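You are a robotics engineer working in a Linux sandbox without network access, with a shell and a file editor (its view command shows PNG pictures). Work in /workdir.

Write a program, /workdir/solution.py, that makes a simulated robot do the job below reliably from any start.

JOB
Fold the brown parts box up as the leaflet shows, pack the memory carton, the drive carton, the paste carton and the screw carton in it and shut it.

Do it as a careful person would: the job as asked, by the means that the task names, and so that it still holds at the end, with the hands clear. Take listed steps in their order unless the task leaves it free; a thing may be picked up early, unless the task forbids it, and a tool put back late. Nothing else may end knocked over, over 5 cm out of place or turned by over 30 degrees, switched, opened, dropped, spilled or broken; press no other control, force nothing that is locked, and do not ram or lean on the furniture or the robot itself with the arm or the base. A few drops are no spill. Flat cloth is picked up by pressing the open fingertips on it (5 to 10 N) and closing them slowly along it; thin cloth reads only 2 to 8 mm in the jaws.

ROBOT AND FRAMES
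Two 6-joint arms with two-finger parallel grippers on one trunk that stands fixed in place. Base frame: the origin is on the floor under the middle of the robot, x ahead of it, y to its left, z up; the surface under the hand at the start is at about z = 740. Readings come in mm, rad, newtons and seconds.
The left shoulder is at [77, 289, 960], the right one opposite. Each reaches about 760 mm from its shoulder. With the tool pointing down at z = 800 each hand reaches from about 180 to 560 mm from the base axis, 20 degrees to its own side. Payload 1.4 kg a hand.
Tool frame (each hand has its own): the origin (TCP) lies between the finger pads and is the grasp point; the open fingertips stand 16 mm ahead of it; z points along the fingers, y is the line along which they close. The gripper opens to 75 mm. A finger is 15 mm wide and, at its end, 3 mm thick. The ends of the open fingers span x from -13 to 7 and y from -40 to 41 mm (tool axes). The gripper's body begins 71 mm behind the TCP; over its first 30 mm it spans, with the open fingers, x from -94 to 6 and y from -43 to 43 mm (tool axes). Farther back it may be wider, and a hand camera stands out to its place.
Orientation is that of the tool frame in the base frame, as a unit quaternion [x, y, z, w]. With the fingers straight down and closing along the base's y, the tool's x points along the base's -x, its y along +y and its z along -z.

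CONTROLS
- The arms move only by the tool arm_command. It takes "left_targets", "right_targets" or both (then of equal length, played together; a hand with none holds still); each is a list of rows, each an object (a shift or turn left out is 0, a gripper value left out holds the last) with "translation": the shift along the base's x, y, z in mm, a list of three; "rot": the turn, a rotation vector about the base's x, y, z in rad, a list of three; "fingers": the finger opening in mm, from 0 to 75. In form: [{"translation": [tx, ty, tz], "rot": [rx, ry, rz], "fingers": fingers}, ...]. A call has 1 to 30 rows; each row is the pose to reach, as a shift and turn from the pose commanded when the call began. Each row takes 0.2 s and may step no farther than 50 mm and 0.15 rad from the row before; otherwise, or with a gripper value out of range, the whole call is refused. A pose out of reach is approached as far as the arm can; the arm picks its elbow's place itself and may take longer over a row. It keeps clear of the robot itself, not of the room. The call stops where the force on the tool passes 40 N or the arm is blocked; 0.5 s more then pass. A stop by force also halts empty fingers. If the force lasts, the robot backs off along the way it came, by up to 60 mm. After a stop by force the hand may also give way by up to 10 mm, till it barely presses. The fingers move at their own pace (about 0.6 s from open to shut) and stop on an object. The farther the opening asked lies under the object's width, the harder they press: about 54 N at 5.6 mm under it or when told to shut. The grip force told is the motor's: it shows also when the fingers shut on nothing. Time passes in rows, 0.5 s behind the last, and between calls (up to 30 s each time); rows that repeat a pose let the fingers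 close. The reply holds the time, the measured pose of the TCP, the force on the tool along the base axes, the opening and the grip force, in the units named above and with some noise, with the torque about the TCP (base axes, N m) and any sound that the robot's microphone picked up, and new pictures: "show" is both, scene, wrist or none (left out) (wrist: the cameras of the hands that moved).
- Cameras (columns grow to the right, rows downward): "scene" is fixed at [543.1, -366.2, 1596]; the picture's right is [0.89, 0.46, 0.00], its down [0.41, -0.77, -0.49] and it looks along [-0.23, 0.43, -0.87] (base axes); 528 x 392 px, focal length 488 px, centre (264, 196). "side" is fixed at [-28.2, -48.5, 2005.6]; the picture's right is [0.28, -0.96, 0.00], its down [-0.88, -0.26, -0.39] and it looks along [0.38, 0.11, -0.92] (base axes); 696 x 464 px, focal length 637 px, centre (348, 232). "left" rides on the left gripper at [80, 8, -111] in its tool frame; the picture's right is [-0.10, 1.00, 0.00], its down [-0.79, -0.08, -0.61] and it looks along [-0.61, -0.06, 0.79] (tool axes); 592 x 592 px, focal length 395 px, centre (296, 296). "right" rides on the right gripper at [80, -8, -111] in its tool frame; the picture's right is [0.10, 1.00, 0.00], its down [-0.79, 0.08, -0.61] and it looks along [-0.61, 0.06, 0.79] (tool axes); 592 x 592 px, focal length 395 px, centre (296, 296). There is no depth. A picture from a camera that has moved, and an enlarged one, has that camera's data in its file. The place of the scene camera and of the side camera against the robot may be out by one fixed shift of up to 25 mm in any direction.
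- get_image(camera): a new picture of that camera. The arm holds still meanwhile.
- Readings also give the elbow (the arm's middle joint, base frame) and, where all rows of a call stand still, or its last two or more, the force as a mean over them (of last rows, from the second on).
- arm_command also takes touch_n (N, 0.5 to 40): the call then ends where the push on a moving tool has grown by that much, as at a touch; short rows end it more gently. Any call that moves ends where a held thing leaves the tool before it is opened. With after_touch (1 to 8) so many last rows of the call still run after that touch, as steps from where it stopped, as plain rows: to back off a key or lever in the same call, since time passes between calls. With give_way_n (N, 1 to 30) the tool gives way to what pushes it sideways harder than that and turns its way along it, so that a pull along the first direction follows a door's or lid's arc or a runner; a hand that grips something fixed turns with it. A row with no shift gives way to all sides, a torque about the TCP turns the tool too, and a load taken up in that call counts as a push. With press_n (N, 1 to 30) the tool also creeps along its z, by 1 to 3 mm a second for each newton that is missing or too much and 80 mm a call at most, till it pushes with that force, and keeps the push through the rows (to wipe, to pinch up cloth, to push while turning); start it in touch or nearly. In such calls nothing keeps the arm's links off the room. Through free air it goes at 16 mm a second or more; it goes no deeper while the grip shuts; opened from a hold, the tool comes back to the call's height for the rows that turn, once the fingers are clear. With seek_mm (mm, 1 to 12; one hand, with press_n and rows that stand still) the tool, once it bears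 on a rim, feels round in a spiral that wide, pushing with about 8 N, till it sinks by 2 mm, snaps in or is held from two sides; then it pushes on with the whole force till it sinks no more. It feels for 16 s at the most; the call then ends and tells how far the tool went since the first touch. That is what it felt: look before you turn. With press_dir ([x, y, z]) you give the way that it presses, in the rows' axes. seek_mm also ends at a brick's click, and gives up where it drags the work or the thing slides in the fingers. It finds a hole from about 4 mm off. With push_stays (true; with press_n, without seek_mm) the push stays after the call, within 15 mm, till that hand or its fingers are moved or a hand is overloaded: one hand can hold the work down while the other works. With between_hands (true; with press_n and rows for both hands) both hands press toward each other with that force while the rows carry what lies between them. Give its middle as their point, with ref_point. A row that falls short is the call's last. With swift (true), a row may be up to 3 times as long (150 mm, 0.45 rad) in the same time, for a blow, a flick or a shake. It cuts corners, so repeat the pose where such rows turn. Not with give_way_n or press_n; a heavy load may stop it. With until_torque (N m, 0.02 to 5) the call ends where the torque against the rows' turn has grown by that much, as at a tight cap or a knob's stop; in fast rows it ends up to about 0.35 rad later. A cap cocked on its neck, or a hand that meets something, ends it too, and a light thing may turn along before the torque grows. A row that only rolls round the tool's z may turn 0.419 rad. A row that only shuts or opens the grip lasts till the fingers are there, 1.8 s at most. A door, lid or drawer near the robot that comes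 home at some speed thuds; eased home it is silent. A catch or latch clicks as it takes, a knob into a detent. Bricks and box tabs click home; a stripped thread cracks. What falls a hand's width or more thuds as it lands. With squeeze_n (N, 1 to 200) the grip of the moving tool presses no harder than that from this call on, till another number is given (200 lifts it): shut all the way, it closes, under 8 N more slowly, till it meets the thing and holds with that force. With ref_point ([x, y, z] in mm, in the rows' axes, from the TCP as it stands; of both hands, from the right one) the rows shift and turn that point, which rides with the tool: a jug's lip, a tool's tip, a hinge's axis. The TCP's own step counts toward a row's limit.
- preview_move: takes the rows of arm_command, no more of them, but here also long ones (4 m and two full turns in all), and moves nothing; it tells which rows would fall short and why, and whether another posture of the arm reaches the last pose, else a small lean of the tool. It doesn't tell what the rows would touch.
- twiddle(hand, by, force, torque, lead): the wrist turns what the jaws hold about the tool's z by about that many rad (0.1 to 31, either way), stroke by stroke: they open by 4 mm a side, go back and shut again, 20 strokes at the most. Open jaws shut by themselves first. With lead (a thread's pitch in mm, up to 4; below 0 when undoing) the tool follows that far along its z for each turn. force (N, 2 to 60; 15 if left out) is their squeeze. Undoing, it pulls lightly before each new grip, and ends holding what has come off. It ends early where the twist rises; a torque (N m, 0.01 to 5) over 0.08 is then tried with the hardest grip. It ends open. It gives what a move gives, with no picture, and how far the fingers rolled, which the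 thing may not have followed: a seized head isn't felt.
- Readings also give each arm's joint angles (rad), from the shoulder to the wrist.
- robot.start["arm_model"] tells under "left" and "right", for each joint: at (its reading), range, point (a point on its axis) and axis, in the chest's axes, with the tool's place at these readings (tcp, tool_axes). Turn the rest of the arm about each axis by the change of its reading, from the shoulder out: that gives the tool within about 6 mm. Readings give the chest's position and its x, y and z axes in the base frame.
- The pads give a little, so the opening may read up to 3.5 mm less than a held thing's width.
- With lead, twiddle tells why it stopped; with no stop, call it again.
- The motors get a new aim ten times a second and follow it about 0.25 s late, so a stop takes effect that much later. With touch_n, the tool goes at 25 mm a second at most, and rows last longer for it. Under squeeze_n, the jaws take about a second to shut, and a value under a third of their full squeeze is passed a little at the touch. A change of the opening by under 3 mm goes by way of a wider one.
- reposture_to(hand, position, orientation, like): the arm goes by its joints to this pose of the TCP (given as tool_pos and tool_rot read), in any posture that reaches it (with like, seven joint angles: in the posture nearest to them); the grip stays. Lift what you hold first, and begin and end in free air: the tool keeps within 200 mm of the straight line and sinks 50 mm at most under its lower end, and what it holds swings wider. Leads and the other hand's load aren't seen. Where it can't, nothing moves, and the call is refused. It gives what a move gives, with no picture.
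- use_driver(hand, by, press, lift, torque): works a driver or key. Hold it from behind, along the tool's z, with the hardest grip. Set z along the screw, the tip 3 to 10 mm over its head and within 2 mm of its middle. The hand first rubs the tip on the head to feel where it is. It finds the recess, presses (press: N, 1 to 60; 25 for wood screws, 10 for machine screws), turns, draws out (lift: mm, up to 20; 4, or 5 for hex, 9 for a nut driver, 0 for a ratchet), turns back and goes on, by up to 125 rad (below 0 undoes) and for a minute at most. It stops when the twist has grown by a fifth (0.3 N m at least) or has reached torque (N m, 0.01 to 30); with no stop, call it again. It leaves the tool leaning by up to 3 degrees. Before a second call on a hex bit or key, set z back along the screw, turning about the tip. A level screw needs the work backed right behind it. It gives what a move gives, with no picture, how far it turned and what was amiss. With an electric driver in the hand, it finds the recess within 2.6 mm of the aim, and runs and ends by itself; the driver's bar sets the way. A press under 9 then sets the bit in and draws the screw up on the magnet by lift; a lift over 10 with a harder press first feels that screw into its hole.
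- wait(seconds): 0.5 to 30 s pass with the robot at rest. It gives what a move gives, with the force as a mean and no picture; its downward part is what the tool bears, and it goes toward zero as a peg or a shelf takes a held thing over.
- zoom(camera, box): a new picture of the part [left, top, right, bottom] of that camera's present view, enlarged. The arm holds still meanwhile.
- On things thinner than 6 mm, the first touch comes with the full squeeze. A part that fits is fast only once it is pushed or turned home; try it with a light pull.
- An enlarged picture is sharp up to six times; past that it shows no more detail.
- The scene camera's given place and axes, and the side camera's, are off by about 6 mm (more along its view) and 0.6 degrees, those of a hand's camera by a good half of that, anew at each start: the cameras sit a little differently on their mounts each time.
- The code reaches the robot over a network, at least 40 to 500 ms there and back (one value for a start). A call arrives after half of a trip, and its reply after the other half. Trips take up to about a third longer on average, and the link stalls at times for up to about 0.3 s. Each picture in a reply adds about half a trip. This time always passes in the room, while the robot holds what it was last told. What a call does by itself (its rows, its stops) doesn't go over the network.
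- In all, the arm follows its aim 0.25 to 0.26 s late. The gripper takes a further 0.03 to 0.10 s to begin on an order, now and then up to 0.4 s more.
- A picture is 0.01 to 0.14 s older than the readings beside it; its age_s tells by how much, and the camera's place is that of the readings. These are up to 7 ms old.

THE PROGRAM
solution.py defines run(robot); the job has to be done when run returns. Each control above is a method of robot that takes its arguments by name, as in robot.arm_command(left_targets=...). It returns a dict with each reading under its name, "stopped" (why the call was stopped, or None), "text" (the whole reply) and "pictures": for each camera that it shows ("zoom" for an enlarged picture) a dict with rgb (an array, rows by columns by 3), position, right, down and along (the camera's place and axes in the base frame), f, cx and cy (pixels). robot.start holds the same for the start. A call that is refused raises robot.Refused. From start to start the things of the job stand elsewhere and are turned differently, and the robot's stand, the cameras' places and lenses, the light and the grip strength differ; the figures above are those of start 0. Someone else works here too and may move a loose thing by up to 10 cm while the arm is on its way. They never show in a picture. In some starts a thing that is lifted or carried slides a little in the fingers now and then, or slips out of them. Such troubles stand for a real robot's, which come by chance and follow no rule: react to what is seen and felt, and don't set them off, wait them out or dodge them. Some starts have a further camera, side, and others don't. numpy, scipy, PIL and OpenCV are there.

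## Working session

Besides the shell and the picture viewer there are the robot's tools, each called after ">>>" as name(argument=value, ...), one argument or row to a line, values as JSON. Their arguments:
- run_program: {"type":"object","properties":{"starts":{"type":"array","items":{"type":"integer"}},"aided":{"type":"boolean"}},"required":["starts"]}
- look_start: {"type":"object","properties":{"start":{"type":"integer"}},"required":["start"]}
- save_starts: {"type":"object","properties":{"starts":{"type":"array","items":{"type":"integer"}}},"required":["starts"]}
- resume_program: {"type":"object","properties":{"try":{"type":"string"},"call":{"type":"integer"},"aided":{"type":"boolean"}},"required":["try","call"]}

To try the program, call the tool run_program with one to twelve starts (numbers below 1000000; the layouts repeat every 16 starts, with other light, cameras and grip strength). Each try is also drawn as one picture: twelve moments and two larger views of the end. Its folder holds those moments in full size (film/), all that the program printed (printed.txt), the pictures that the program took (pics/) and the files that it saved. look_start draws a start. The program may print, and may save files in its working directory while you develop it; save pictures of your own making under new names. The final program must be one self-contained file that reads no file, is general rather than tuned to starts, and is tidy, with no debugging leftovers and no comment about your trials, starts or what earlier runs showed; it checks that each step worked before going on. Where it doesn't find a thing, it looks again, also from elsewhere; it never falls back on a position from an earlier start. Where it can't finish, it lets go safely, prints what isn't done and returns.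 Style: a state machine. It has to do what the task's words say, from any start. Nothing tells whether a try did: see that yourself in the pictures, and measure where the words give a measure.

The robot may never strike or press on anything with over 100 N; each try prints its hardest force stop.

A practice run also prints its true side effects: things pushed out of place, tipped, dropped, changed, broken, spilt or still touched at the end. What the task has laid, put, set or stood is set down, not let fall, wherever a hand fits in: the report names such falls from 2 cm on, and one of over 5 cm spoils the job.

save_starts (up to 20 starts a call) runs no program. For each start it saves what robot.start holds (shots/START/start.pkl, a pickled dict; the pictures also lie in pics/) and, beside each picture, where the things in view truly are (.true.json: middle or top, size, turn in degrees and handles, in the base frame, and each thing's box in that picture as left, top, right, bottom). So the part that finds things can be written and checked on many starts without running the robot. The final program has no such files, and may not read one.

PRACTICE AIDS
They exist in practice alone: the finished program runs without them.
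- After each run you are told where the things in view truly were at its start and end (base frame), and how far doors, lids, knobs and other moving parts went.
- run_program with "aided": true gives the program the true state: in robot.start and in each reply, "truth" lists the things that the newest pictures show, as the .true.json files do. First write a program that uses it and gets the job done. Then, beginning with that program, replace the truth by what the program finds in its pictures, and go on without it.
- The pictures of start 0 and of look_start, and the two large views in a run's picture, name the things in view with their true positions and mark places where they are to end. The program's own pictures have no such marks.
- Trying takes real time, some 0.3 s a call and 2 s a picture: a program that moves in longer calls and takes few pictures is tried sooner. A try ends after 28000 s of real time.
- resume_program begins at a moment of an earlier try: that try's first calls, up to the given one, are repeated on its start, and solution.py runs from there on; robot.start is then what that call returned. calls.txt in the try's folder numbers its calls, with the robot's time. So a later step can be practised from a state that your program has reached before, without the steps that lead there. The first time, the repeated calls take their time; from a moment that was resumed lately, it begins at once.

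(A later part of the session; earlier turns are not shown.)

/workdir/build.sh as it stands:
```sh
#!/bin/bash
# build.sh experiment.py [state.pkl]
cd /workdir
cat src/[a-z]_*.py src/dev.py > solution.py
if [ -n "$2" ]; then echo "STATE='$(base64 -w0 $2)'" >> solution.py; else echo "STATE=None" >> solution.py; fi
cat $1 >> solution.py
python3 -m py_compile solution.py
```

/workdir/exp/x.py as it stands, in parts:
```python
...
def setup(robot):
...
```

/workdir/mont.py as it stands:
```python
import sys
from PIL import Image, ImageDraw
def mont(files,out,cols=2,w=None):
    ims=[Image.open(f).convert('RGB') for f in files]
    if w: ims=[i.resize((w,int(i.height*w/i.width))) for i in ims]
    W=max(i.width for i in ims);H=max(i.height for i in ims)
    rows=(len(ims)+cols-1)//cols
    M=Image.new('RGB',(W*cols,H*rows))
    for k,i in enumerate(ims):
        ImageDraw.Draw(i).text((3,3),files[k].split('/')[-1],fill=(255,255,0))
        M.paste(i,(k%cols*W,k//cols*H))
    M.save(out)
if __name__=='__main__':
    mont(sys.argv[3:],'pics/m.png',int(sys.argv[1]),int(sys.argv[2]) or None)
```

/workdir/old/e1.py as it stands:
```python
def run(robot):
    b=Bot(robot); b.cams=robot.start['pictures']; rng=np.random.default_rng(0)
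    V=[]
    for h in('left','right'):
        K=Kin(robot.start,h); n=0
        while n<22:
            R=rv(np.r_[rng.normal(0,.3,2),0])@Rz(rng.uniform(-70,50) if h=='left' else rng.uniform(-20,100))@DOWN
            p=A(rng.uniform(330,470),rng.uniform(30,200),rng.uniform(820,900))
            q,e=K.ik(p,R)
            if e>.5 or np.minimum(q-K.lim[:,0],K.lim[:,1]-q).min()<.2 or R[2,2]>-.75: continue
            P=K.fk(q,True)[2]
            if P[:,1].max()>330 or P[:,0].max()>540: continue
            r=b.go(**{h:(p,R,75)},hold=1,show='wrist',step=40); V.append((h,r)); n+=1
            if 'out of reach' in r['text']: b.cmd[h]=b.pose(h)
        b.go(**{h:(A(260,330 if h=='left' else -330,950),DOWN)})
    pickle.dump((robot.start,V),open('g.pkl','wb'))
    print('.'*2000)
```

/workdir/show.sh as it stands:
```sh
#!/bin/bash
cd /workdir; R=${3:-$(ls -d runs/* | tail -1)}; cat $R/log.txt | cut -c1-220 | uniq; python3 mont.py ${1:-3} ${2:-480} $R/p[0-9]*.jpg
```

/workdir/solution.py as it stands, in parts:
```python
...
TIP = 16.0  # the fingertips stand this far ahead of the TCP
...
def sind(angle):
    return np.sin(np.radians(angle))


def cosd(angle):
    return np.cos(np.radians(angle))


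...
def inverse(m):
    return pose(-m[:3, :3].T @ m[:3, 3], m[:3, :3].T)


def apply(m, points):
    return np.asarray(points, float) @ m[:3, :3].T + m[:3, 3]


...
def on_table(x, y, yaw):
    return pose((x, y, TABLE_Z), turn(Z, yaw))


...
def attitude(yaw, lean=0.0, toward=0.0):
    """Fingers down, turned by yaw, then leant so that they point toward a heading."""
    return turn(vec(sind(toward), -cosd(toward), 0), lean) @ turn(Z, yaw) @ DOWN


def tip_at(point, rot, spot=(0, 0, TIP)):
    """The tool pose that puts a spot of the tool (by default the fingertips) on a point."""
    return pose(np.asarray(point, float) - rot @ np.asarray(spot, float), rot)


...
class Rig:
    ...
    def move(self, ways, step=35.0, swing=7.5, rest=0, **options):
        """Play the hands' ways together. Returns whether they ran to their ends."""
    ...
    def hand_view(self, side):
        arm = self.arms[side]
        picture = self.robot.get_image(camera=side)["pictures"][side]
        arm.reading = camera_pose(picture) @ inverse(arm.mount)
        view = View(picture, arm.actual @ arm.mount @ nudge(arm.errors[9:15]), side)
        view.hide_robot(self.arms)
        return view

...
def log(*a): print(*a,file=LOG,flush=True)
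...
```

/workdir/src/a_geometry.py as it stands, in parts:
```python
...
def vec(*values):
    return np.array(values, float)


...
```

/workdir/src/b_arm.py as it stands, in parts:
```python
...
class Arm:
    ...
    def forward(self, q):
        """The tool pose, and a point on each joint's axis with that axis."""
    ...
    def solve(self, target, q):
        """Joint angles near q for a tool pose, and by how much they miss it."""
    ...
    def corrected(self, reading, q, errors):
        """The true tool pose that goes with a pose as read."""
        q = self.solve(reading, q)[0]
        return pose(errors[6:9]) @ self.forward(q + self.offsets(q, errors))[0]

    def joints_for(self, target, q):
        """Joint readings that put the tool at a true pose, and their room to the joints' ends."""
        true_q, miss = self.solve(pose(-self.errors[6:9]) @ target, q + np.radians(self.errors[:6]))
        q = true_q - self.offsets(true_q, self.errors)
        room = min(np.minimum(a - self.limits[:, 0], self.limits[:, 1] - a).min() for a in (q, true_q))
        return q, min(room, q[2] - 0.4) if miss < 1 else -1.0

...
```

```bash
cd /workdir && cat runs/011_start4/solution.py | sed -n '/^def run/,$p'; cat runs/011_start4/log.txt | cut -c1-160
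cat > exp/e2.py <<'EOF'
def run(robot):
    j,spy=setup(robot); rig=j.rig; B=on_table(*j.place); L=rig.arms['left']
    T=lambda p,R,spot=(0,0,TIP):B@tip_at(p,R,spot)
    peek=lambda:spy.peek('side',j.side,apply(B,(-90,0,15)),260)
    R=attitude(50,40,70)
    rig.move({'right':[(T((30,-50,40),R),0),T((30,-50,5),R)]})
    rig.move({'right':[T((29,-53,-9),R)]},rest=1)
    A=attitude(-90,8,0); w=50
    s=-np.sign((A@Y)[0]); spot=(0,s*w/2,TIP)
    tip=lambda:apply(inverse(B)@L.actual,spot)
    rig.move({'left':[(T((-140,0,40),A,spot),w),T((-140,0,3),A,spot)]})
    rig.move({'left':[T((-140,0,-7),A,spot)]},step=3,rest=1); z0=tip()[2]; log(tip())
    peek()
    rig.move({'left':[T((-140,0,z0-0.5),A,spot)]},rest=1); log(tip())
    rig.move({'left':[T((-128,0,z0-0.5),A,spot)]},step=4,rest=1); log(tip()); peek(); rig.hand_view('left')
    for a in (10,25,45):
        rig.move({'left':[T((-86.7-41*cosd(a),0,z0+44*sind(a)),A,spot)]},step=4,rest=1); log(tip()); peek()
    rig.move({'left':[T((-150,0,40),A,spot)]},step=8,rest=1); peek()
EOF
cat exp/e1.py exp/e2.py > exp/x.py; ./build.sh exp/x.py runs/007_start4/state_24.pkl
```

```text
def run(robot):
    j,spy=setup(robot); rig=j.rig; B=on_table(*j.place); L=rig.arms['left']
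    T=lambda p,R,spot=(0,0,TIP):B@tip_at(p,R,spot)
    def peek(p=(0,0,20),s=420): spy.peek('scene',rig.scene,apply(B,p),s); 
    def side(p=(0,0,20),s=350): spy.peek('side',j.side,apply(B,p),s)
    RR=attitude(50,40,70)
    rig.move({'right':[(T((30,-50,60),RR),0),T((30,-50,5),RR),T((25,-54,-9),RR)]})
    for lean,w in((15,0),(35,0),(15,30),(35,30)):
        RL=attitude(-90,lean,0); sp=(0,-w/2,TIP)
        rig.move({'left':[(T((-146,40,30),RL,sp),w),T((-146,40,-12),RL,sp)]},rest=1)
        z0=apply(inverse(B)@L.actual,sp)[2]; log('lean',lean,w,'z0',z0)
        rig.move({'left':[T((-146,40,z0-1),RL,sp),T((-126,40,z0-1),RL,sp)]},step=6)
        u0=apply(inverse(B)@L.actual,sp); log('edge',u0); u0=u0[0]
        side((-125,30,10),120)
        arc=lambda r,a:(u0+49-r*cosd(a),40,r*sind(a)+z0)
        rig.move({'left':[T(arc(43,a),RL,sp) for a in(10,20,30)]},step=4)
        side((-125,30,10),120)
        if spy.truth['left side']['now']>10: break
    else: return
    for top in(45,90,115):
        rig.move({'left':[T(arc(40,a),RL,sp) for a in range(40,top+1,5)]},step=6)
        side((-100,0,10),200)
        rig.move({'left':[T(arc(40,a),RL,sp) for a in range(top,4,-10)]+[T(arc(60,5),RL,sp)]},step=10)
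        side((-100,0,10),200)
        rig.move({'left':[T(arc(42,5),RL,sp)]},step=10)
    spy.wait(seconds=20); peek()
  #25 48s r tip[ 32.6 -48.2   2.2] lag[ 6.9  5.4 11.3] F[ 2 -1 10] g0.0
  #26 52s l tip[-144.6   40.5   -3. ] lag[1.4 0.5 8.8] F[1 0 1] g0.0
   ! stopped in row 15 (left hand): the force on the tool passed its limit at 40 N (the readings are from after the stop); the commanded pose is now the measure
lean 15 0 z0 -3.0151112108102733
  #27 54s l tip[-144.4   41.1   -5.4] lag[-17.6   0.4   0.8] F[-12  -9  30] g0.6
edge [-144.4   41.1   -5.4]
  #28 T FW=0 LS=0 WT=-0 LB=0 RF=0 IW=-0 RS=0 LF=0 BW=-0 LW=0 ([434.0, 168.0, 742.0], 3.0, 0)
  #29 56s l tip[-136.1   38.3   15.9] lag[-3.3 -1.7 -2.1] F[-1 -2 -2] g0.0
  #30 T FW=0 LS=0 WT=-0 LB=0 RF=0 IW=-0 RS=0 LF=0 BW=-0 LW=0 ([435.0, 169.0, 741.0], 3.0, 0)
  #31 58s l tip[-147.9   41.4   -1.9] lag[-1.8  1.3 10.4] F[-3 -1 -1] g0.0
   ! stopped in row 6 (left hand): the force on the tool passed its limit at 40 N (the readings are from after the stop); the commanded pose is now the measured
lean 35 0 z0 -1.859977515265756
  #32 60s l tip[-143.9   40.9   -1.9] lag[-17.4   0.8   1.8] F[-3 -3  3] g0.0
   ! stopped in row 4 (left hand): the force on the tool passed its limit at 40 N (the readings are from after the stop); the commanded pose is now the measured
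edge [-143.9   40.9   -1.9]
  #33 T FW=0 LS=0 WT=-0 LB=0 RF=0 IW=-0 RS=0 LF=0 BW=-0 LW=0 ([435.0, 169.0, 742.0], 3.0, 0)
  #34 62s l tip[-132.2   40.1   18.5] lag[-0.   0.  -1.1] F[-1 -1 -3] g0.0
  #35 T FW=0 LS=0 WT=-0 LB=0 RF=0 IW=-0 RS=0 LF=0 BW=-0 LW=0 ([435.0, 169.0, 741.0], 3.0, 0)
  #36 65s l tip[-132.    43.3    0. ] lag[-0.6  3.   8.2] F[-3  0  9] g29.9
   ! stopped in row 6 (left hand): the force on the tool passed its limit at 45 N (the readings are from after the stop); the commanded pose is now the measured
lean 15 30 z0 -3.978667084189709
  #37 67s l tip[-130.8   43.2   -2.5] lag[-18.5   2.2   1. ] F[-10  -4  28] g30.4
edge [-145.5   43.1   -5.2]
  #38 T FW=0 LS=0 LB=0 WT=-0 RF=0 IW=-0 RS=0 LF=0 BW=-0 LW=0 ([435.0, 169.0, 741.0], 3.0, 0)
  #39 69s l tip[-120.9   38.5   17.7] lag[-1.5 -1.4 -3.6] F[ 0  0 -3] g30.0
  #40 T FW=0 LS=0 WT=-0 LB=0 RF=0 IW=-0 RS=0 LF=0 BW=-0 LW=0 ([435.0, 169.0, 741.0], 3.0, 0)
  #41 72s l tip[-135.2   40.3    6.5] lag[-1.3  0.2 10.1] F[-2 -1 -2] g30.0
   ! stopped in row 6 (left hand): the force on the tool passed its limit at 40 N (the readings are from after the stop); the commanded pose is now the measured
lean 35 30 z0 -2.151908078616021
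  #42 73s l tip[-134.7   40.6    6.1] lag[-20.5   0.5   1.7] F[-4 -2  4] g30.0
   ! stopped in row 4 (left hand): the force on the tool passed its limit at 45 N (the readings are from after the stop); the commanded pose is now the measured
edge [-147.1   40.7   -2.4]
  #43 T FW=0 LS=0 WT=-0 LB=0 RF=0 IW=-0 RS=0 LF=0 BW=-0 LW=0 ([435.0, 169.0, 741.0], 3.0, 0)
  #44 76s l tip[-124.1   39.4   28.3] lag[-1.  -0.6  0.4] F[ 0 -1 -3] g30.0
  #45 T FW=0 LS=0 WT=-0 LB=0 RF=0 IW=-0 RS=0 LF=0 BW=-0 LW=0 ([435.0, 169.0, 741.0], 3.0, 0)
```

>>> resume_program(
  try="007_start4",
  call=24,
  aided=true,
)

```text
start 4: the program ran to its end; ended at 66 s after 17 calls; force stops 0; side effects: parcel is still touched; picture: runs/013_start4/film.png
truly, at the start (base frame, mm): brown parts box middle [432.0, 163.0, 741.0], turned 3.0 degrees; memory carton middle [314.0, -54.0, 749.0], turned 180.0 degrees; brown parts box inside top [432.0, 165.0, 743.0], turned 3.0 degrees; drive carton middle [576.0, -72.0, 749.0], turned 109.0 degrees; paste carton middle [497.0, -112.0, 750.0], turned -138.0 degrees; screw carton middle [299.0, -158.0, 750.0], turned -164.0 degrees; yellow tray middle [355.0, -280.0, 752.0], turned -90.0 degrees; brown parts box left front ear middle [326.0, 60.0, 741.0], turned to -0.0 degrees (shut 90.0, open 0.0); brown parts box left side middle [321.0, 158.0, 741.0], turned to 0.0 degrees (shut 90.0, open 0.0); brown parts box inner wall middle [439.0, 12.0, 741.0], turned to -0.0 degrees (shut 90.0, open 0.0); cracked fan middle [465.0, -285.0, 747.0], turned -82.0 degrees; brown parts box wall top middle [438.0, 39.0, 741.0], turned to -0.0 degrees (shut 90.0, open 0.0); thumb screw middle [333.0, -390.0, 789.0], turned -90.0 degrees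; brown parts box left back ear middle [317.0, 253.0, 741.0], turned to 0.0 degrees (shut 90.0, open 0.0); brown parts box front wall middle [437.0, 67.0, 741.0], turned to -0.0 degrees (shut 90.0, open 0.0); thumb screw middle [417.0, -390.0, 789.0], turned -90.0 degrees
truly, at the end (base frame, mm): brown parts box middle [435.0, 169.0, 741.0], turned 4.0 degrees; memory carton middle [314.0, -54.0, 749.0], turned 180.0 degrees; brown parts box inside top [435.0, 171.0, 743.0], turned 4.0 degrees; drive carton middle [576.0, -72.0, 749.0], turned 109.0 degrees; paste carton middle [497.0, -112.0, 750.0], turned -138.0 degrees; screw carton middle [299.0, -158.0, 750.0], turned -164.0 degrees; brown parts box front wall middle [441.0, 73.0, 742.0], turned to 0.0 degrees (shut 90.0, open 0.0); brown parts box left side middle [324.0, 162.0, 742.0], turned to 0.1 degrees (shut 90.0, open 0.0); brown parts box wall top middle [443.0, 45.0, 742.0], turned to -0.0 degrees (shut 90.0, open 0.0); brown parts box right front ear middle [552.0, 78.0, 742.0], turned to 0.0 degrees (shut 90.0, open 0.0); brown parts box inner wall middle [445.0, 18.0, 742.0], turned to -0.0 degrees (shut 90.0, open 0.0); brown parts box right side middle [546.0, 176.0, 742.0], turned to 0.0 degrees (shut 90.0, open 0.0); brown parts box left front ear middle [331.0, 65.0, 742.0], turned to 0.0 degrees (shut 90.0, open 0.0); brown parts box left back ear middle [319.0, 258.0, 742.0], turned to 0.0 degrees (shut 90.0, open 0.0); brown parts box back wall middle [430.0, 265.0, 741.0], turned to 0.0 degrees (shut 90.0, open 0.0); brown parts box right back ear middle [540.0, 271.0, 742.0], turned to 0.0 degrees (shut 90.0, open 0.0)
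truly, parts that move: brown parts box left front ear turns from 90 (shut) to 0 (open) degrees: -0 at the start, -0 to -0 on the way, 0 at the end; brown parts box left side turns from 90 (shut) to 0 (open) degrees: 0 at the start, 0 to 0.1 on the way, 0.1 at the end; brown parts box inner wall turns from 90 (shut) to 0 (open) degrees: -0 at the start, -0 to -0 on the way, -0 at the end; brown parts box wall top turns from 90 (shut) to 0 (open) degrees: -0 at the start, -0 to -0 on the way, -0 at the end; brown parts box left back ear turns from 90 (shut) to 0 (open) degrees: 0 at the start, 0 to 0 on the way, 0 at the end; brown parts box front wall turns from 90 (shut) to 0 (open) degrees: -0 at the start, -0 to -0 on the way, 0 at the end; brown parts box left lid wing turns from 90 (shut) to 0 (open) degrees: 0 at the start, 0 to 0 on the way, 0 at the end; brown parts box back wall turns from 90 (shut) to 0 (open) degrees: -0 at the start, -0 to -0 on the way, 0 at the end
```

```bash
cd /workdir && ./show.sh 3 480
```

```text
  #25 48s r tip[ 30.6 -52.9   6. ] lag[ 0.8 -2.8  1. ] F[-4 -3  2] g0.0
  #26 49s r tip[ 33.8 -47.2   2.1] lag[ 4.4  5.2 11.2] F[ 0 -2 10] g0.0
  #27 52s l tip[-115.     1.4    8.5] lag[0.  1.3 1.9] F[ 0 -1  2] g50.0
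  #28 54s l tip[-116.     0.5   -0.9] lag[-0.8  0.5  2.7] F[-2  1 10] g50.0
[-140.8    0.4   -4.4]
  #29 T LS=0 FW=0 WT=-0 RF=0 IW=-0 LF=0 LB=0 RS=0 BW=-0 RB=0 ([435.0, 168.0, 741.0], 3.0, 0)
  #30 56s l tip[-115.9    0.2   -0.6] lag[-0.6  0.2  0.8] F[-2  1  4] g50.0
[-140.6    0.2   -4.1]
  #31 57s l tip[-113.7    1.5   -1.9] lag[-10.    0.9   0.6] F[-6  1  5] g50.2
[-138.6    1.2   -4.4]
  #32 T LS=0 FW=0 WT=-0 RF=0 IW=-0 LF=0 LB=0 RS=0 BW=-0 RB=0 ([435.0, 169.0, 741.0], 3.0, 0)
  #33 T LS=0 FW=0 WT=-0 RF=0 IW=-0 LF=0 LB=0 RS=0 BW=-0 RB=0 ([435.0, 169.0, 741.0], 3.0, 0)
  #34 59s l tip[-104.4    0.4    3.8] lag[-2.1  0.3 -2.7] F[-2  0 -2] g50.0
[-129.2    0.2    0.5]
  #35 T LS=0 FW=0 WT=-0 RF=0 IW=-0 LF=0 LB=0 RS=0 BW=-0 RB=0 ([435.0, 169.0, 741.0], 3.0, 0)
  #36 61s l tip[-100.1    0.5   15.8] lag[-1.   0.5 -1.9] F[ 0 -1 -2] g50.0
[-124.8    0.3   12.3]
  #37 T LS=0 FW=0 WT=-0 RF=0 IW=-0 LF=0 LB=0 RS=0 BW=0 RB=0 ([435.0, 169.0, 741.0], 4.0, 0)
  #38 63s l tip[-92.1  -0.9  28.4] lag[-1.1 -0.9 -1.7] F[ 0  0 -2] g50.0
[-116.9   -1.1   25. ]
  #39 T FW=0 LS=0 WT=-0 RF=0 IW=-0 LF=0 RS=0 LB=0 BW=0 RB=0 ([435.0, 169.0, 741.0], 4.0, 0)
  #40 65s l tip[-125.6   -1.3   42.4] lag[-0.3 -1.1 -1.1] F[ 3 -1 -1] g50.0
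  #41 T FW=0 LS=0 WT=-0 RF=0 IW=-0 RS=0 LF=0 LB=0 BW=0 RB=0 ([435.0, 169.0, 741.0], 4.0, 0)
```

View /workdir/pics/m.png

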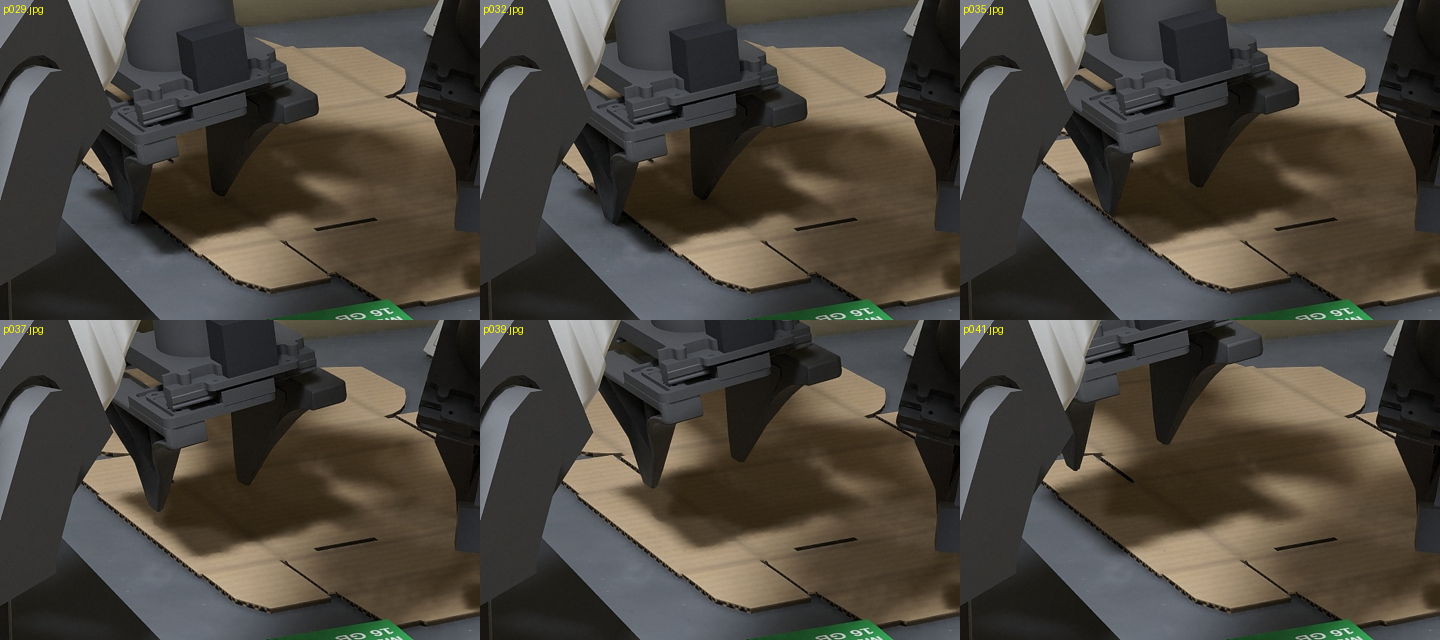

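```bash
cd /workdir && cat > exp/e2.py <<'EOF'
def run(robot):
    j,spy=setup(robot); rig=j.rig; B=on_table(*j.place); L=rig.arms['left']
    T=lambda p,R,spot=(0,0,TIP):B@tip_at(p,R,spot)
    peek=lambda:spy.peek('side',j.side,apply(B,(-120,0,10)),130)
    R=attitude(50,40,70)
    rig.move({'right':[(T((30,-50,40),R),0),T((30,-50,5),R)]})
    rig.move({'right':[T((27,-57,-9),R)]},rest=1)
    A=attitude(-90,8,0); w=50
    s=-np.sign((A@Y)[0]); spot=(0,s*w/2,TIP)
    tip=lambda:apply(inverse(B)@L.actual,spot)
    rig.move({'left':[(T((-138,0,40),A,spot),w),T((-138,0,3),A,spot)]})
    rig.move({'left':[T((-138,0,-7),A,spot)]},step=3,rest=1); z0=tip()[2]; log(tip())
    rig.move({'left':[T((-138,0,z0-0.5),A,spot),T((-122,0,z0-0.5),A,spot)]},step=4,rest=1); log(tip()); peek()
    for dz in (0.5,1.5,2.5,3.5,5,7,10):
        rig.move({'left':[T((-122,0,z0+dz),A,spot)]},step=0.5,rest=1); log(tip()); peek()
EOF
cat exp/e1.py exp/e2.py > exp/x.py; ./build.sh exp/x.py runs/007_start4/state_24.pkl
```

```text
(no output)
```

>>> resume_program(
  try="007_start4",
  call=24,
  aided=true,
)

```text
start 4: the program ran to its end; ended at 71 s after 20 calls; force stops 0; side effects: parcel is still touched; picture: runs/014_start4/film.png
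truly, at the start (base frame, mm): brown parts box middle [432.0, 163.0, 741.0], turned 3.0 degrees; memory carton middle [314.0, -54.0, 749.0], turned 180.0 degrees; brown parts box inside top [432.0, 165.0, 743.0], turned 3.0 degrees; drive carton middle [576.0, -72.0, 749.0], turned 109.0 degrees; paste carton middle [497.0, -112.0, 750.0], turned -138.0 degrees; screw carton middle [299.0, -158.0, 750.0], turned -164.0 degrees; yellow tray middle [355.0, -280.0, 752.0], turned -90.0 degrees; brown parts box left front ear middle [326.0, 60.0, 741.0], turned to -0.0 degrees (shut 90.0, open 0.0); brown parts box left side middle [321.0, 158.0, 741.0], turned to 0.0 degrees (shut 90.0, open 0.0); brown parts box inner wall middle [439.0, 12.0, 741.0], turned to -0.0 degrees (shut 90.0, open 0.0); cracked fan middle [465.0, -285.0, 747.0], turned -82.0 degrees; brown parts box wall top middle [438.0, 39.0, 741.0], turned to -0.0 degrees (shut 90.0, open 0.0); thumb screw middle [333.0, -390.0, 789.0], turned -90.0 degrees; brown parts box left back ear middle [317.0, 253.0, 741.0], turned to 0.0 degrees (shut 90.0, open 0.0); brown parts box front wall middle [437.0, 67.0, 741.0], turned to -0.0 degrees (shut 90.0, open 0.0); thumb screw middle [417.0, -390.0, 789.0], turned -90.0 degrees
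truly, at the end (base frame, mm): brown parts box middle [436.0, 167.0, 741.0], turned 3.0 degrees; memory carton middle [314.0, -54.0, 749.0], turned 180.0 degrees; brown parts box inside top [435.0, 169.0, 743.0], turned 3.0 degrees; drive carton middle [576.0, -72.0, 749.0], turned 109.0 degrees; paste carton middle [497.0, -112.0, 750.0], turned -138.0 degrees; screw carton middle [299.0, -158.0, 750.0], turned -164.0 degrees; brown parts box left side middle [324.0, 162.0, 742.0], turned to 1.3 degrees (shut 90.0, open 0.0); brown parts box front wall middle [440.0, 71.0, 741.0], turned to 0.0 degrees (shut 90.0, open 0.0); brown parts box wall top middle [441.0, 43.0, 742.0], turned to -0.0 degrees (shut 90.0, open 0.0); brown parts box right front ear middle [551.0, 75.0, 742.0], turned to 0.0 degrees (shut 90.0, open 0.0); brown parts box inner wall middle [442.0, 16.0, 742.0], turned to -0.0 degrees (shut 90.0, open 0.0); brown parts box left front ear middle [329.0, 65.0, 742.0], turned to 0.0 degrees (shut 90.0, open 0.0); brown parts box left back ear middle [320.0, 258.0, 742.0], turned to 0.0 degrees (shut 90.0, open 0.0); brown parts box right side middle [547.0, 172.0, 742.0], turned to 0.0 degrees (shut 90.0, open 0.0); brown parts box back wall middle [431.0, 263.0, 741.0], turned to -0.0 degrees (shut 90.0, open 0.0); brown parts box right back ear middle [542.0, 268.0, 742.0], turned to 0.0 degrees (shut 90.0, open 0.0)
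truly, parts that move: brown parts box left front ear turns from 90 (shut) to 0 (open) degrees: -0 at the start, -0 to -0 on the way, 0 at the end; brown parts box left side turns from 90 (shut) to 0 (open) degrees: 0 at the start, 0 to 1.5 on the way, 1.3 at the end; brown parts box inner wall turns from 90 (shut) to 0 (open) degrees: -0 at the start, -0 to -0 on the way, -0 at the end; brown parts box wall top turns from 90 (shut) to 0 (open) degrees: -0 at the start, -0 to -0 on the way, -0 at the end; brown parts box left back ear turns from 90 (shut) to 0 (open) degrees: 0 at the start, 0 to 0 on the way, 0 at the end; brown parts box front wall turns from 90 (shut) to 0 (open) degrees: -0 at the start, -0 to -0 on the way, 0 at the end; brown parts box left lid wing turns from 90 (shut) to 0 (open) degrees: 0 at the start, 0 to 0 on the way, 0 at the end; brown parts box back wall turns from 90 (shut) to 0 (open) degrees: -0 at the start, -0 to -0 on the way, -0 at the end
```

```bash
cd /workdir && ./show.sh 4 400
```

```text
  #25 48s r tip[ 30.6 -52.9   6. ] lag[ 0.8 -2.8  1. ] F[-4 -3  2] g0.0
  #26 49s r tip[ 31.6 -50.2   2.2] lag[ 4.1  6.1 11.3] F[ 0 -2 10] g0.0
  #27 52s l tip[-112.7    1.9    8. ] lag[0.4 1.8 1.5] F[ 0 -1  2] g50.0
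  #28 54s l tip[-113.9    0.8   -1.2] lag[-0.6  0.6  2.5] F[-2  1 10] g50.0
[-138.7    0.7   -4.5]
  #29 56s l tip[-111.6    2.2   -2.5] lag[-13.7   1.4   0.6] F[-6 -2  8] g50.3
[-136.5    1.8   -4.6]
  #30 T LS=0 FW=0 WT=-0 RF=0 IW=-0 LF=0 LB=0 RS=0 BW=0 RB=0 ([434.0, 166.0, 741.0], 3.0, 0)
  #31 58s l tip[-107.3    2.5   -1.7] lag[-9.6  1.8  0.1] F[-2 -1  3] g50.2
[-132.2    2.1   -4.1]
  #32 T LS=0 FW=0 WT=-0 RF=0 IW=-0 LB=0 LF=0 RS=0 BW=0 RB=0 ([434.0, 166.0, 741.0], 3.0, 0)
  #33 60s l tip[-107.3    2.4   -1.5] lag[-9.6  1.9 -0.8] F[ 1 -2  3] g50.2
[-132.1    2.1   -3.9]
  #34 T LS=0 FW=0 WT=-0 RF=0 IW=-0 LB=0 LF=0 RS=0 BW=0 RB=0 ([434.0, 166.0, 741.0], 3.0, 0)
  #35 62s l tip[-106.7    2.8   -1.2] lag[-9.1  2.3 -1.6] F[ 1 -3 -2] g50.2
[-131.6    2.6   -3.7]
  #36 T LS=0 FW=0 WT=-0 RF=0 IW=-0 LB=0 LF=0 RS=0 BW=-0 RB=0 ([434.0, 167.0, 741.0], 3.0, 0)
  #37 63s l tip[-106.7    2.5   -0.5] lag[-9.1  2.  -2. ] F[ 0  0 -4] g50.2
[-131.6    2.3   -3.1]
  #38 T LS=1 FW=0 WT=-0 RF=0 IW=-0 LB=0 LF=0 RS=0 BW=-0 RB=0 ([435.0, 167.0, 741.0], 3.0, 0)
  #39 66s l tip[-106.6    2.3    0.8] lag[-9.   1.8 -2.2] F[-1  1 -3] g50.2
[-131.5    2.1   -1.9]
  #40 T LS=2 FW=0 WT=-0 RF=0 IW=-0 LF=0 LB=0 RS=0 BW=-0 RB=0 ([435.0, 167.0, 741.0], 3.0, 0)
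  #41 68s l tip[-100.3    0.3    4.4] lag[-3.   0.2 -1.2] F[ 2 -2 -1] g50.0
[-125.1    0.1    1.2]
  #42 T LS=1 FW=0 WT=-0 RF=0 IW=-0 LF=0 LB=0 RS=0 BW=-0 RB=0 ([436.0, 167.0, 741.0], 3.0, 0)
  #43 70s l tip[-99.1  -0.7   8.4] lag[-1.8 -0.7 -0.4] F[ 2 -2 -2] g50.0
[-123.8   -0.8    5. ]
  #44 T LS=1 FW=0 WT=-0 RF=0 IW=-0 LF=0 LB=0 RS=0 BW=-0 RB=0 ([436.0, 167.0, 741.0], 3.0, 0)
```

View /workdir/pics/m.png

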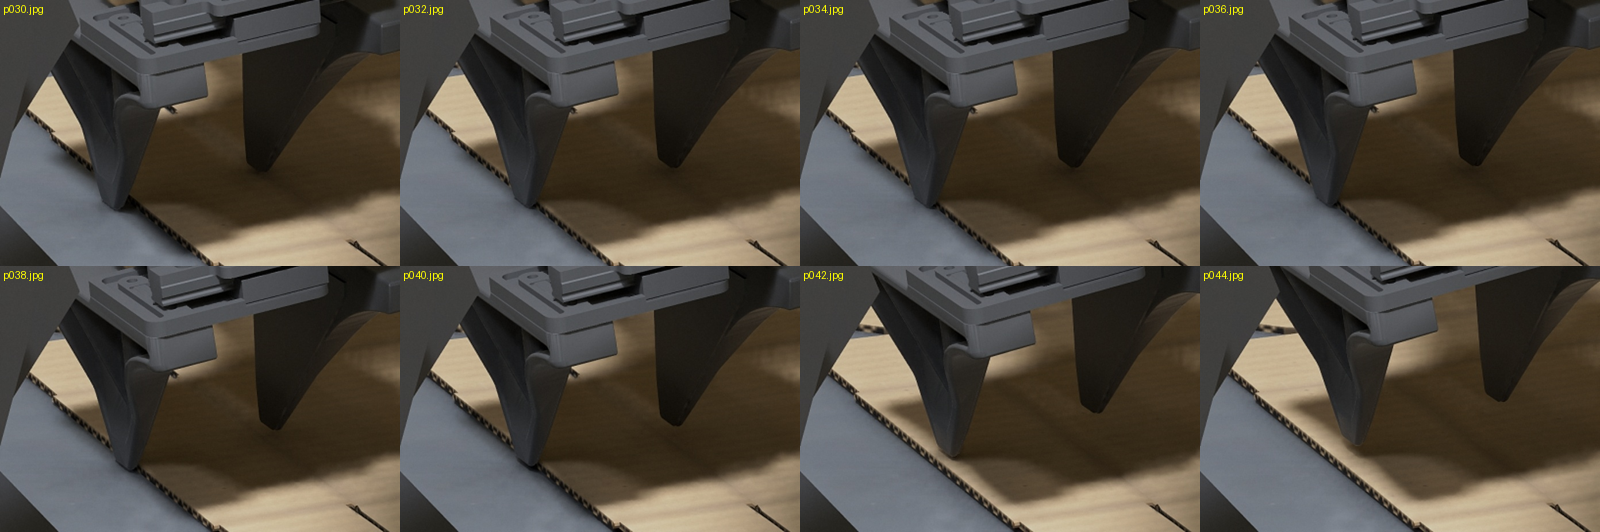

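```bash
cd /workdir && cat > exp/e2.py <<'EOF'
def run(robot):
    j,spy=setup(robot); rig=j.rig; B=on_table(*j.place); L=rig.arms['left']
    T=lambda p,R,spot=(0,0,TIP):B@tip_at(p,R,spot)
    peek=lambda:spy.peek('side',j.side,apply(B,(-120,0,10)),170)
    R=attitude(50,40,70)
    rig.move({'right':[(T((30,-50,40),R),0),T((30,-50,5),R)]})
    rig.move({'right':[T((27,-57,-14),R)]},rest=1)
    A=attitude(-90,35,0); w=50
    s=-np.sign((A@Y)[0]); spot=(0,s*w/2,TIP)
    tip=lambda:apply(inverse(B)@L.actual,spot)
    rig.move({'left':[(T((-138,0,40),A,spot),w),T((-138,0,3),A,spot)]})
    rig.move({'left':[T((-138,0,-5),A,spot)]},step=3,rest=1); z0=tip()[2]; log(tip())
    rig.move({'left':[T((-138,0,z0),A,spot),T((-128,0,z0+0.5),A,spot)]},step=2,rest=1); log(tip()); peek()
    for u,dz in ((-120,1),(-112,2),(-110,4),(-108,8),(-105,14),(-100,22)):
        rig.move({'left':[T((u,0,z0+dz),A,spot)]},step=3,rest=0); log(tip()); peek()
    rig.move({'left':[T((-150,0,30),A,spot)]},step=8,rest=1); peek()
EOF
cat exp/e1.py exp/e2.py > exp/x.py; ./build.sh exp/x.py runs/007_start4/state_24.pkl
```

```text
(no output)
```

>>> resume_program(
  try="007_start4",
  call=24,
  aided=true,
)

```text
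start 4: the program ran to its end; ended at 74 s after 20 calls; force stops 4, the hardest at 49 N; side effects: none; picture: runs/015_start4/film.png
truly, at the start (base frame, mm): brown parts box middle [432.0, 163.0, 741.0], turned 3.0 degrees; memory carton middle [314.0, -54.0, 749.0], turned 180.0 degrees; brown parts box inside top [432.0, 165.0, 743.0], turned 3.0 degrees; drive carton middle [576.0, -72.0, 749.0], turned 109.0 degrees; paste carton middle [497.0, -112.0, 750.0], turned -138.0 degrees; screw carton middle [299.0, -158.0, 750.0], turned -164.0 degrees; yellow tray middle [355.0, -280.0, 752.0], turned -90.0 degrees; brown parts box left front ear middle [326.0, 60.0, 741.0], turned to -0.0 degrees (shut 90.0, open 0.0); brown parts box left side middle [321.0, 158.0, 741.0], turned to 0.0 degrees (shut 90.0, open 0.0); brown parts box inner wall middle [439.0, 12.0, 741.0], turned to -0.0 degrees (shut 90.0, open 0.0); cracked fan middle [465.0, -285.0, 747.0], turned -82.0 degrees; brown parts box wall top middle [438.0, 39.0, 741.0], turned to -0.0 degrees (shut 90.0, open 0.0); thumb screw middle [333.0, -390.0, 789.0], turned -90.0 degrees; brown parts box left back ear middle [317.0, 253.0, 741.0], turned to 0.0 degrees (shut 90.0, open 0.0); brown parts box front wall middle [437.0, 67.0, 741.0], turned to -0.0 degrees (shut 90.0, open 0.0); thumb screw middle [417.0, -390.0, 789.0], turned -90.0 degrees
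truly, at the end (base frame, mm): brown parts box middle [437.0, 171.0, 742.0], turned 4.0 degrees; memory carton middle [314.0, -54.0, 749.0], turned 180.0 degrees; brown parts box inside top [436.0, 172.0, 743.0], turned 4.0 degrees; drive carton middle [576.0, -72.0, 749.0], turned 109.0 degrees; paste carton middle [497.0, -112.0, 750.0], turned -138.0 degrees; screw carton middle [299.0, -158.0, 750.0], turned -164.0 degrees; brown parts box front wall middle [443.0, 75.0, 742.0], turned to 0.0 degrees (shut 90.0, open 0.0); brown parts box left side middle [326.0, 164.0, 742.0], turned to 0.0 degrees (shut 90.0, open 0.0); brown parts box wall top middle [444.0, 47.0, 742.0], turned to -0.0 degrees (shut 90.0, open 0.0); brown parts box right front ear middle [554.0, 80.0, 742.0], turned to 0.0 degrees (shut 90.0, open 0.0); brown parts box inner wall middle [446.0, 19.0, 742.0], turned to -0.0 degrees (shut 90.0, open 0.0); brown parts box right side middle [548.0, 178.0, 742.0], turned to 0.0 degrees (shut 90.0, open 0.0); brown parts box left front ear middle [332.0, 66.0, 742.0], turned to 0.0 degrees (shut 90.0, open 0.0); brown parts box left back ear middle [320.0, 259.0, 742.0], turned to 0.0 degrees (shut 90.0, open 0.0); brown parts box back wall middle [430.0, 267.0, 742.0], turned to -0.0 degrees (shut 90.0, open 0.0); brown parts box right back ear middle [541.0, 273.0, 742.0], turned to 0.0 degrees (shut 90.0, open 0.0)
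truly, parts that move: brown parts box left front ear turns from 90 (shut) to 0 (open) degrees: -0 at the start, -0 to -0 on the way, 0 at the end; brown parts box left side turns from 90 (shut) to 0 (open) degrees: 0 at the start, 0 to 0 on the way, 0 at the end; brown parts box inner wall turns from 90 (shut) to 0 (open) degrees: -0 at the start, -0 to -0 on the way, -0 at the end; brown parts box wall top turns from 90 (shut) to 0 (open) degrees: -0 at the start, -0 to -0 on the way, -0 at the end; brown parts box left back ear turns from 90 (shut) to 0 (open) degrees: 0 at the start, 0 to 0 on the way, 0 at the end; brown parts box front wall turns from 90 (shut) to 0 (open) degrees: -0 at the start, -0 to -0 on the way, 0 at the end; brown parts box left lid wing turns from 90 (shut) to 0 (open) degrees: 0 at the start, 0 to 0 on the way, 0 at the end; brown parts box back wall turns from 90 (shut) to 0 (open) degrees: -0 at the start, -0 to -0 on the way, -0 at the end
```

```bash
cd /workdir && ./show.sh 4 400
```

```text
  #25 48s r tip[ 30.6 -52.9   6. ] lag[ 0.8 -2.8  1. ] F[-4 -3  2] g0.0
  #26 49s r tip[ 33.9 -47.3   1.3] lag[ 6.   8.8 15.5] F[ 0 -3 13] g0.0
  #27 53s l tip[-118.8    1.6   17.4] lag[-1.5  1.6  0.1] F[0 0 2] g50.0
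  #28 54s l tip[-118.4    2.4   11.6] lag[-0.9  2.2  2.3] F[-11   0  17] g49.8
[-138.8    2.6   -2.9]
  #29 57s l tip[-116.8    2.8   10.6] lag[-9.2  2.5 -0.2] F[-20  -4  28] g49.9
[-137.7    3.1   -3.1]
  #30 T LS=0 FW=0 WT=-0 RF=0 IW=-0 LF=0 LB=0 RS=0 BW=0 RB=0 ([436.0, 169.0, 741.0], 3.0, 0)
  #31 58s l tip[-116.8    2.    10.9] lag[-17.    1.8   0.3] F[-5  0 13] g49.9
   ! stopped in row 3 (left hand): the force on the tool passed its limit at 49 N (the readings are from after the stop); the commanded pose is now the measured one
[-137.9    2.5   -2.4]
  #32 T LS=0 FW=0 WT=-0 RF=0 IW=-0 LF=0 LB=0 RS=0 BW=-0 RB=0 ([436.0, 170.0, 742.0], 4.0, 0)
  #33 60s l tip[-116.4    2.    10.3] lag[-24.4   1.7  -0.5] F[-6 -1 12] g49.8
   ! stopped in row 6 (left hand): the force on the tool passed its limit at 44 N (the readings are from after the stop); the commanded pose is now the measured one
[-137.9    2.7   -2.5]
  #34 T LS=0 FW=0 WT=-0 RF=0 IW=-0 LF=0 LB=0 RS=0 BW=-0 RB=0 ([436.0, 171.0, 741.0], 4.0, 0)
  #35 63s l tip[-116.4    2.    10. ] lag[-26.5   1.7  -2.4] F[-2 -1  7] g49.9
   ! stopped in row 7 (left hand): the force on the tool passed its limit at 44 N (the readings are from after the stop); the commanded pose is now the measured one
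[-138.1    2.5   -2.4]
  #36 T LS=0 FW=0 WT=-0 RF=0 IW=-0 LF=0 LB=0 RS=0 BW=-0 RB=0 ([437.0, 171.0, 742.0], 4.0, 0)
  #37 65s l tip[-116.1    2.     9.2] lag[-28.2   1.8  -6.8] F[-3  1  8] g49.9
   ! stopped in row 9 (left hand): the force on the tool passed its limit at 44 N (the readings are from after the stop); the commanded pose is now the measured one
[-138.1    2.5   -2.6]
  #38 T LS=0 FW=0 WT=-0 RF=0 IW=-0 LF=0 LB=0 RS=0 BW=-0 RB=0 ([437.0, 171.0, 742.0], 4.0, 0)
  #39 69s l tip[-84.2   0.4  23.4] lag[ 0.2  0.4 -2.1] F[ 1 -2 -1] g50.0
[-104.6    0.3    9. ]
  #40 T LS=0 FW=0 WT=-0 RF=0 IW=-0 LF=0 RS=0 LB=0 BW=-0 RB=0 ([437.0, 171.0, 742.0], 4.0, 0)
  #41 71s l tip[-78.3  -0.   31.6] lag[ 1.2 -0.  -2.1] F[ 0  0 -4] g50.0
[-98.6  -0.3  17.1]
  #42 T FW=0 LS=0 WT=-0 RF=0 IW=-0 LF=0 RS=0 LB=0 BW=-0 RB=0 ([437.0, 171.0, 742.0], 4.0, 0)
  #43 74s l tip[-126.7   -0.5   43.3] lag[ 2.7 -0.4 -1.3] F[ 2 -2 -2] g50.0
  #44 T FW=0 LS=0 WT=-0 RF=0 IW=-0 RS=0 LF=0 LB=0 BW=-0 RB=0 ([437.0, 171.0, 742.0], 4.0, 0)
```

View /workdir/pics/m.png

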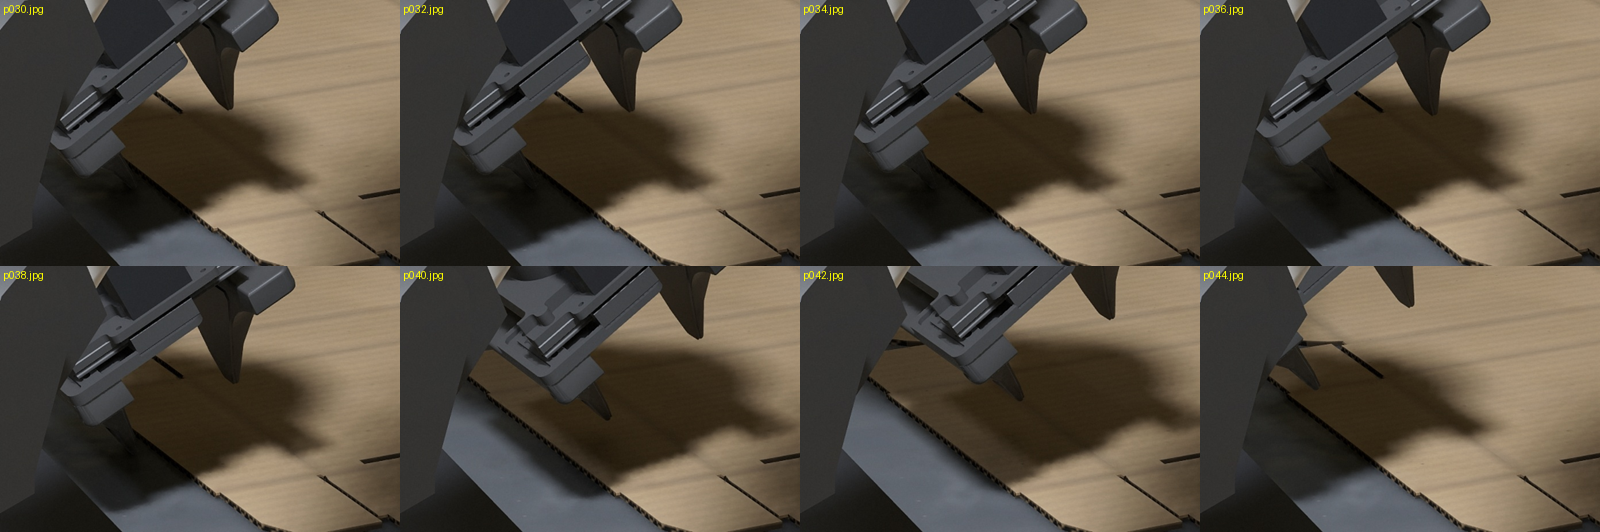

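```bash
cd /workdir && cat > exp/e2.py <<'EOF'
def run(robot):
    j,spy=setup(robot); rig=j.rig; B=on_table(*j.place); L=rig.arms['left']
    T=lambda p,R,spot=(0,0,TIP):B@tip_at(p,R,spot)
    K=vec(140,200,130,40,16,11)
    for p,R in(((-160,40,-4),attitude(0)),((-150,-60,-3),attitude(-90,25,0))):
        p=np.array(p,float)
        rig.move({'left':[(T(p+[0,0,40],R),0),T(p+[0,0,5],R),T(p,R)]})
        for F in((0,0,-5),(0,0,-20),(10,0,-20),(-10,0,-20),(0,10,-20),(0,-10,-20),(0,0,-5)):
            q,_=L.joints_for(T(p,R),L.q); tool,pts,ax=L.forward(q)
            tau=np.cross(ax,apply(tool,(0,0,TIP))-pts)@np.array(F)/1000
            q2=q+tau/K
            rig.move({'left':[L.corrected(L.forward(q2)[0],q2,L.errors)]},step=6,rest=3)
            r=spy.last; tool,pts,ax=L.forward(L.q)
            t=np.cross(ax,tool[:3,3]-pts)@L.force/1000+ax@np.array(r['left_moment'])
            dq=L.solve(L.reading,L.q)[0]-L.solve(L.commanded,L.q)[0]
            with np.printoptions(precision=2): log(F,'tau',t,'dq',np.degrees(dq),'k',np.round(t/dq))
        rig.move({'left':[T(p+[0,0,40],R)]})
    pickle.dump(spy.data,open('d.pkl','wb'))
EOF
cat exp/e1.py exp/e2.py > exp/x.py; ./build.sh exp/x.py runs/007_start4/state_24.pkl
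```

```text
(no output)
```

>>> resume_program(
  try="007_start4",
  call=24,
  aided=true,
)

```text
start 4: the program ran to its end; ended at 86 s after 18 calls; force stops 3, the hardest at 50 N; side effects: none; picture: runs/016_start4/film.png
truly, at the start (base frame, mm): brown parts box middle [432.0, 163.0, 741.0], turned 3.0 degrees; memory carton middle [314.0, -54.0, 749.0], turned 180.0 degrees; brown parts box inside top [432.0, 165.0, 743.0], turned 3.0 degrees; drive carton middle [576.0, -72.0, 749.0], turned 109.0 degrees; paste carton middle [497.0, -112.0, 750.0], turned -138.0 degrees; screw carton middle [299.0, -158.0, 750.0], turned -164.0 degrees; yellow tray middle [355.0, -280.0, 752.0], turned -90.0 degrees; brown parts box left front ear middle [326.0, 60.0, 741.0], turned to -0.0 degrees (shut 90.0, open 0.0); brown parts box left side middle [321.0, 158.0, 741.0], turned to 0.0 degrees (shut 90.0, open 0.0); brown parts box inner wall middle [439.0, 12.0, 741.0], turned to -0.0 degrees (shut 90.0, open 0.0); cracked fan middle [465.0, -285.0, 747.0], turned -82.0 degrees; brown parts box wall top middle [438.0, 39.0, 741.0], turned to -0.0 degrees (shut 90.0, open 0.0); thumb screw middle [333.0, -390.0, 789.0], turned -90.0 degrees; brown parts box left back ear middle [317.0, 253.0, 741.0], turned to 0.0 degrees (shut 90.0, open 0.0); brown parts box front wall middle [437.0, 67.0, 741.0], turned to -0.0 degrees (shut 90.0, open 0.0); thumb screw middle [417.0, -390.0, 789.0], turned -90.0 degrees
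truly, at the end (base frame, mm): brown parts box middle [432.0, 163.0, 741.0], turned 3.0 degrees; memory carton middle [314.0, -54.0, 749.0], turned 180.0 degrees; brown parts box inside top [432.0, 165.0, 743.0], turned 3.0 degrees; drive carton middle [576.0, -72.0, 749.0], turned 109.0 degrees; paste carton middle [497.0, -112.0, 750.0], turned -138.0 degrees; screw carton middle [299.0, -158.0, 750.0], turned -164.0 degrees; brown parts box left front ear middle [326.0, 60.0, 741.0], turned to -0.0 degrees (shut 90.0, open 0.0); brown parts box left side middle [321.0, 158.0, 741.0], turned to 0.0 degrees (shut 90.0, open 0.0); brown parts box left back ear middle [317.0, 253.0, 741.0], turned to 0.0 degrees (shut 90.0, open 0.0); brown parts box front wall middle [437.0, 67.0, 741.0], turned to -0.0 degrees (shut 90.0, open 0.0); brown parts box wall top middle [438.0, 39.0, 741.0], turned to -0.0 degrees (shut 90.0, open 0.0); brown parts box inner wall middle [439.0, 12.0, 741.0], turned to -0.0 degrees (shut 90.0, open 0.0); yellow tray middle [355.0, -280.0, 752.0], turned -90.0 degrees; brown parts box back wall middle [428.0, 259.0, 741.0], turned to -0.0 degrees (shut 90.0, open 0.0); brown parts box left lid wing middle [323.0, 348.0, 741.0], turned to 0.0 degrees (shut 90.0, open 0.0); thumb screw middle [333.0, -390.0, 789.0], turned -90.0 degrees
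truly, parts that move: brown parts box left front ear turns from 90 (shut) to 0 (open) degrees: -0 at the start, -0 to -0 on the way, -0 at the end; brown parts box left side turns from 90 (shut) to 0 (open) degrees: 0 at the start, 0 to 0 on the way, 0 at the end; brown parts box inner wall turns from 90 (shut) to 0 (open) degrees: -0 at the start, -0 to -0 on the way, -0 at the end; brown parts box wall top turns from 90 (shut) to 0 (open) degrees: -0 at the start, -0 to -0 on the way, -0 at the end; brown parts box left back ear turns from 90 (shut) to 0 (open) degrees: 0 at the start, 0 to 0 on the way, 0 at the end; brown parts box front wall turns from 90 (shut) to 0 (open) degrees: -0 at the start, -0 to -0 on the way, -0 at the end; brown parts box left lid wing turns from 90 (shut) to 0 (open) degrees: 0 at the start, 0 to 0 on the way, 0 at the end; brown parts box back wall turns from 90 (shut) to 0 (open) degrees: -0 at the start, -0 to -0 on the way, -0 at the end
solution.py:626: RuntimeWarning: divide by zero encountered in divide
  with np.printoptions(precision=2): log(F,'tau',t,'dq',np.degrees(dq),'k',np.round(t/dq))
```

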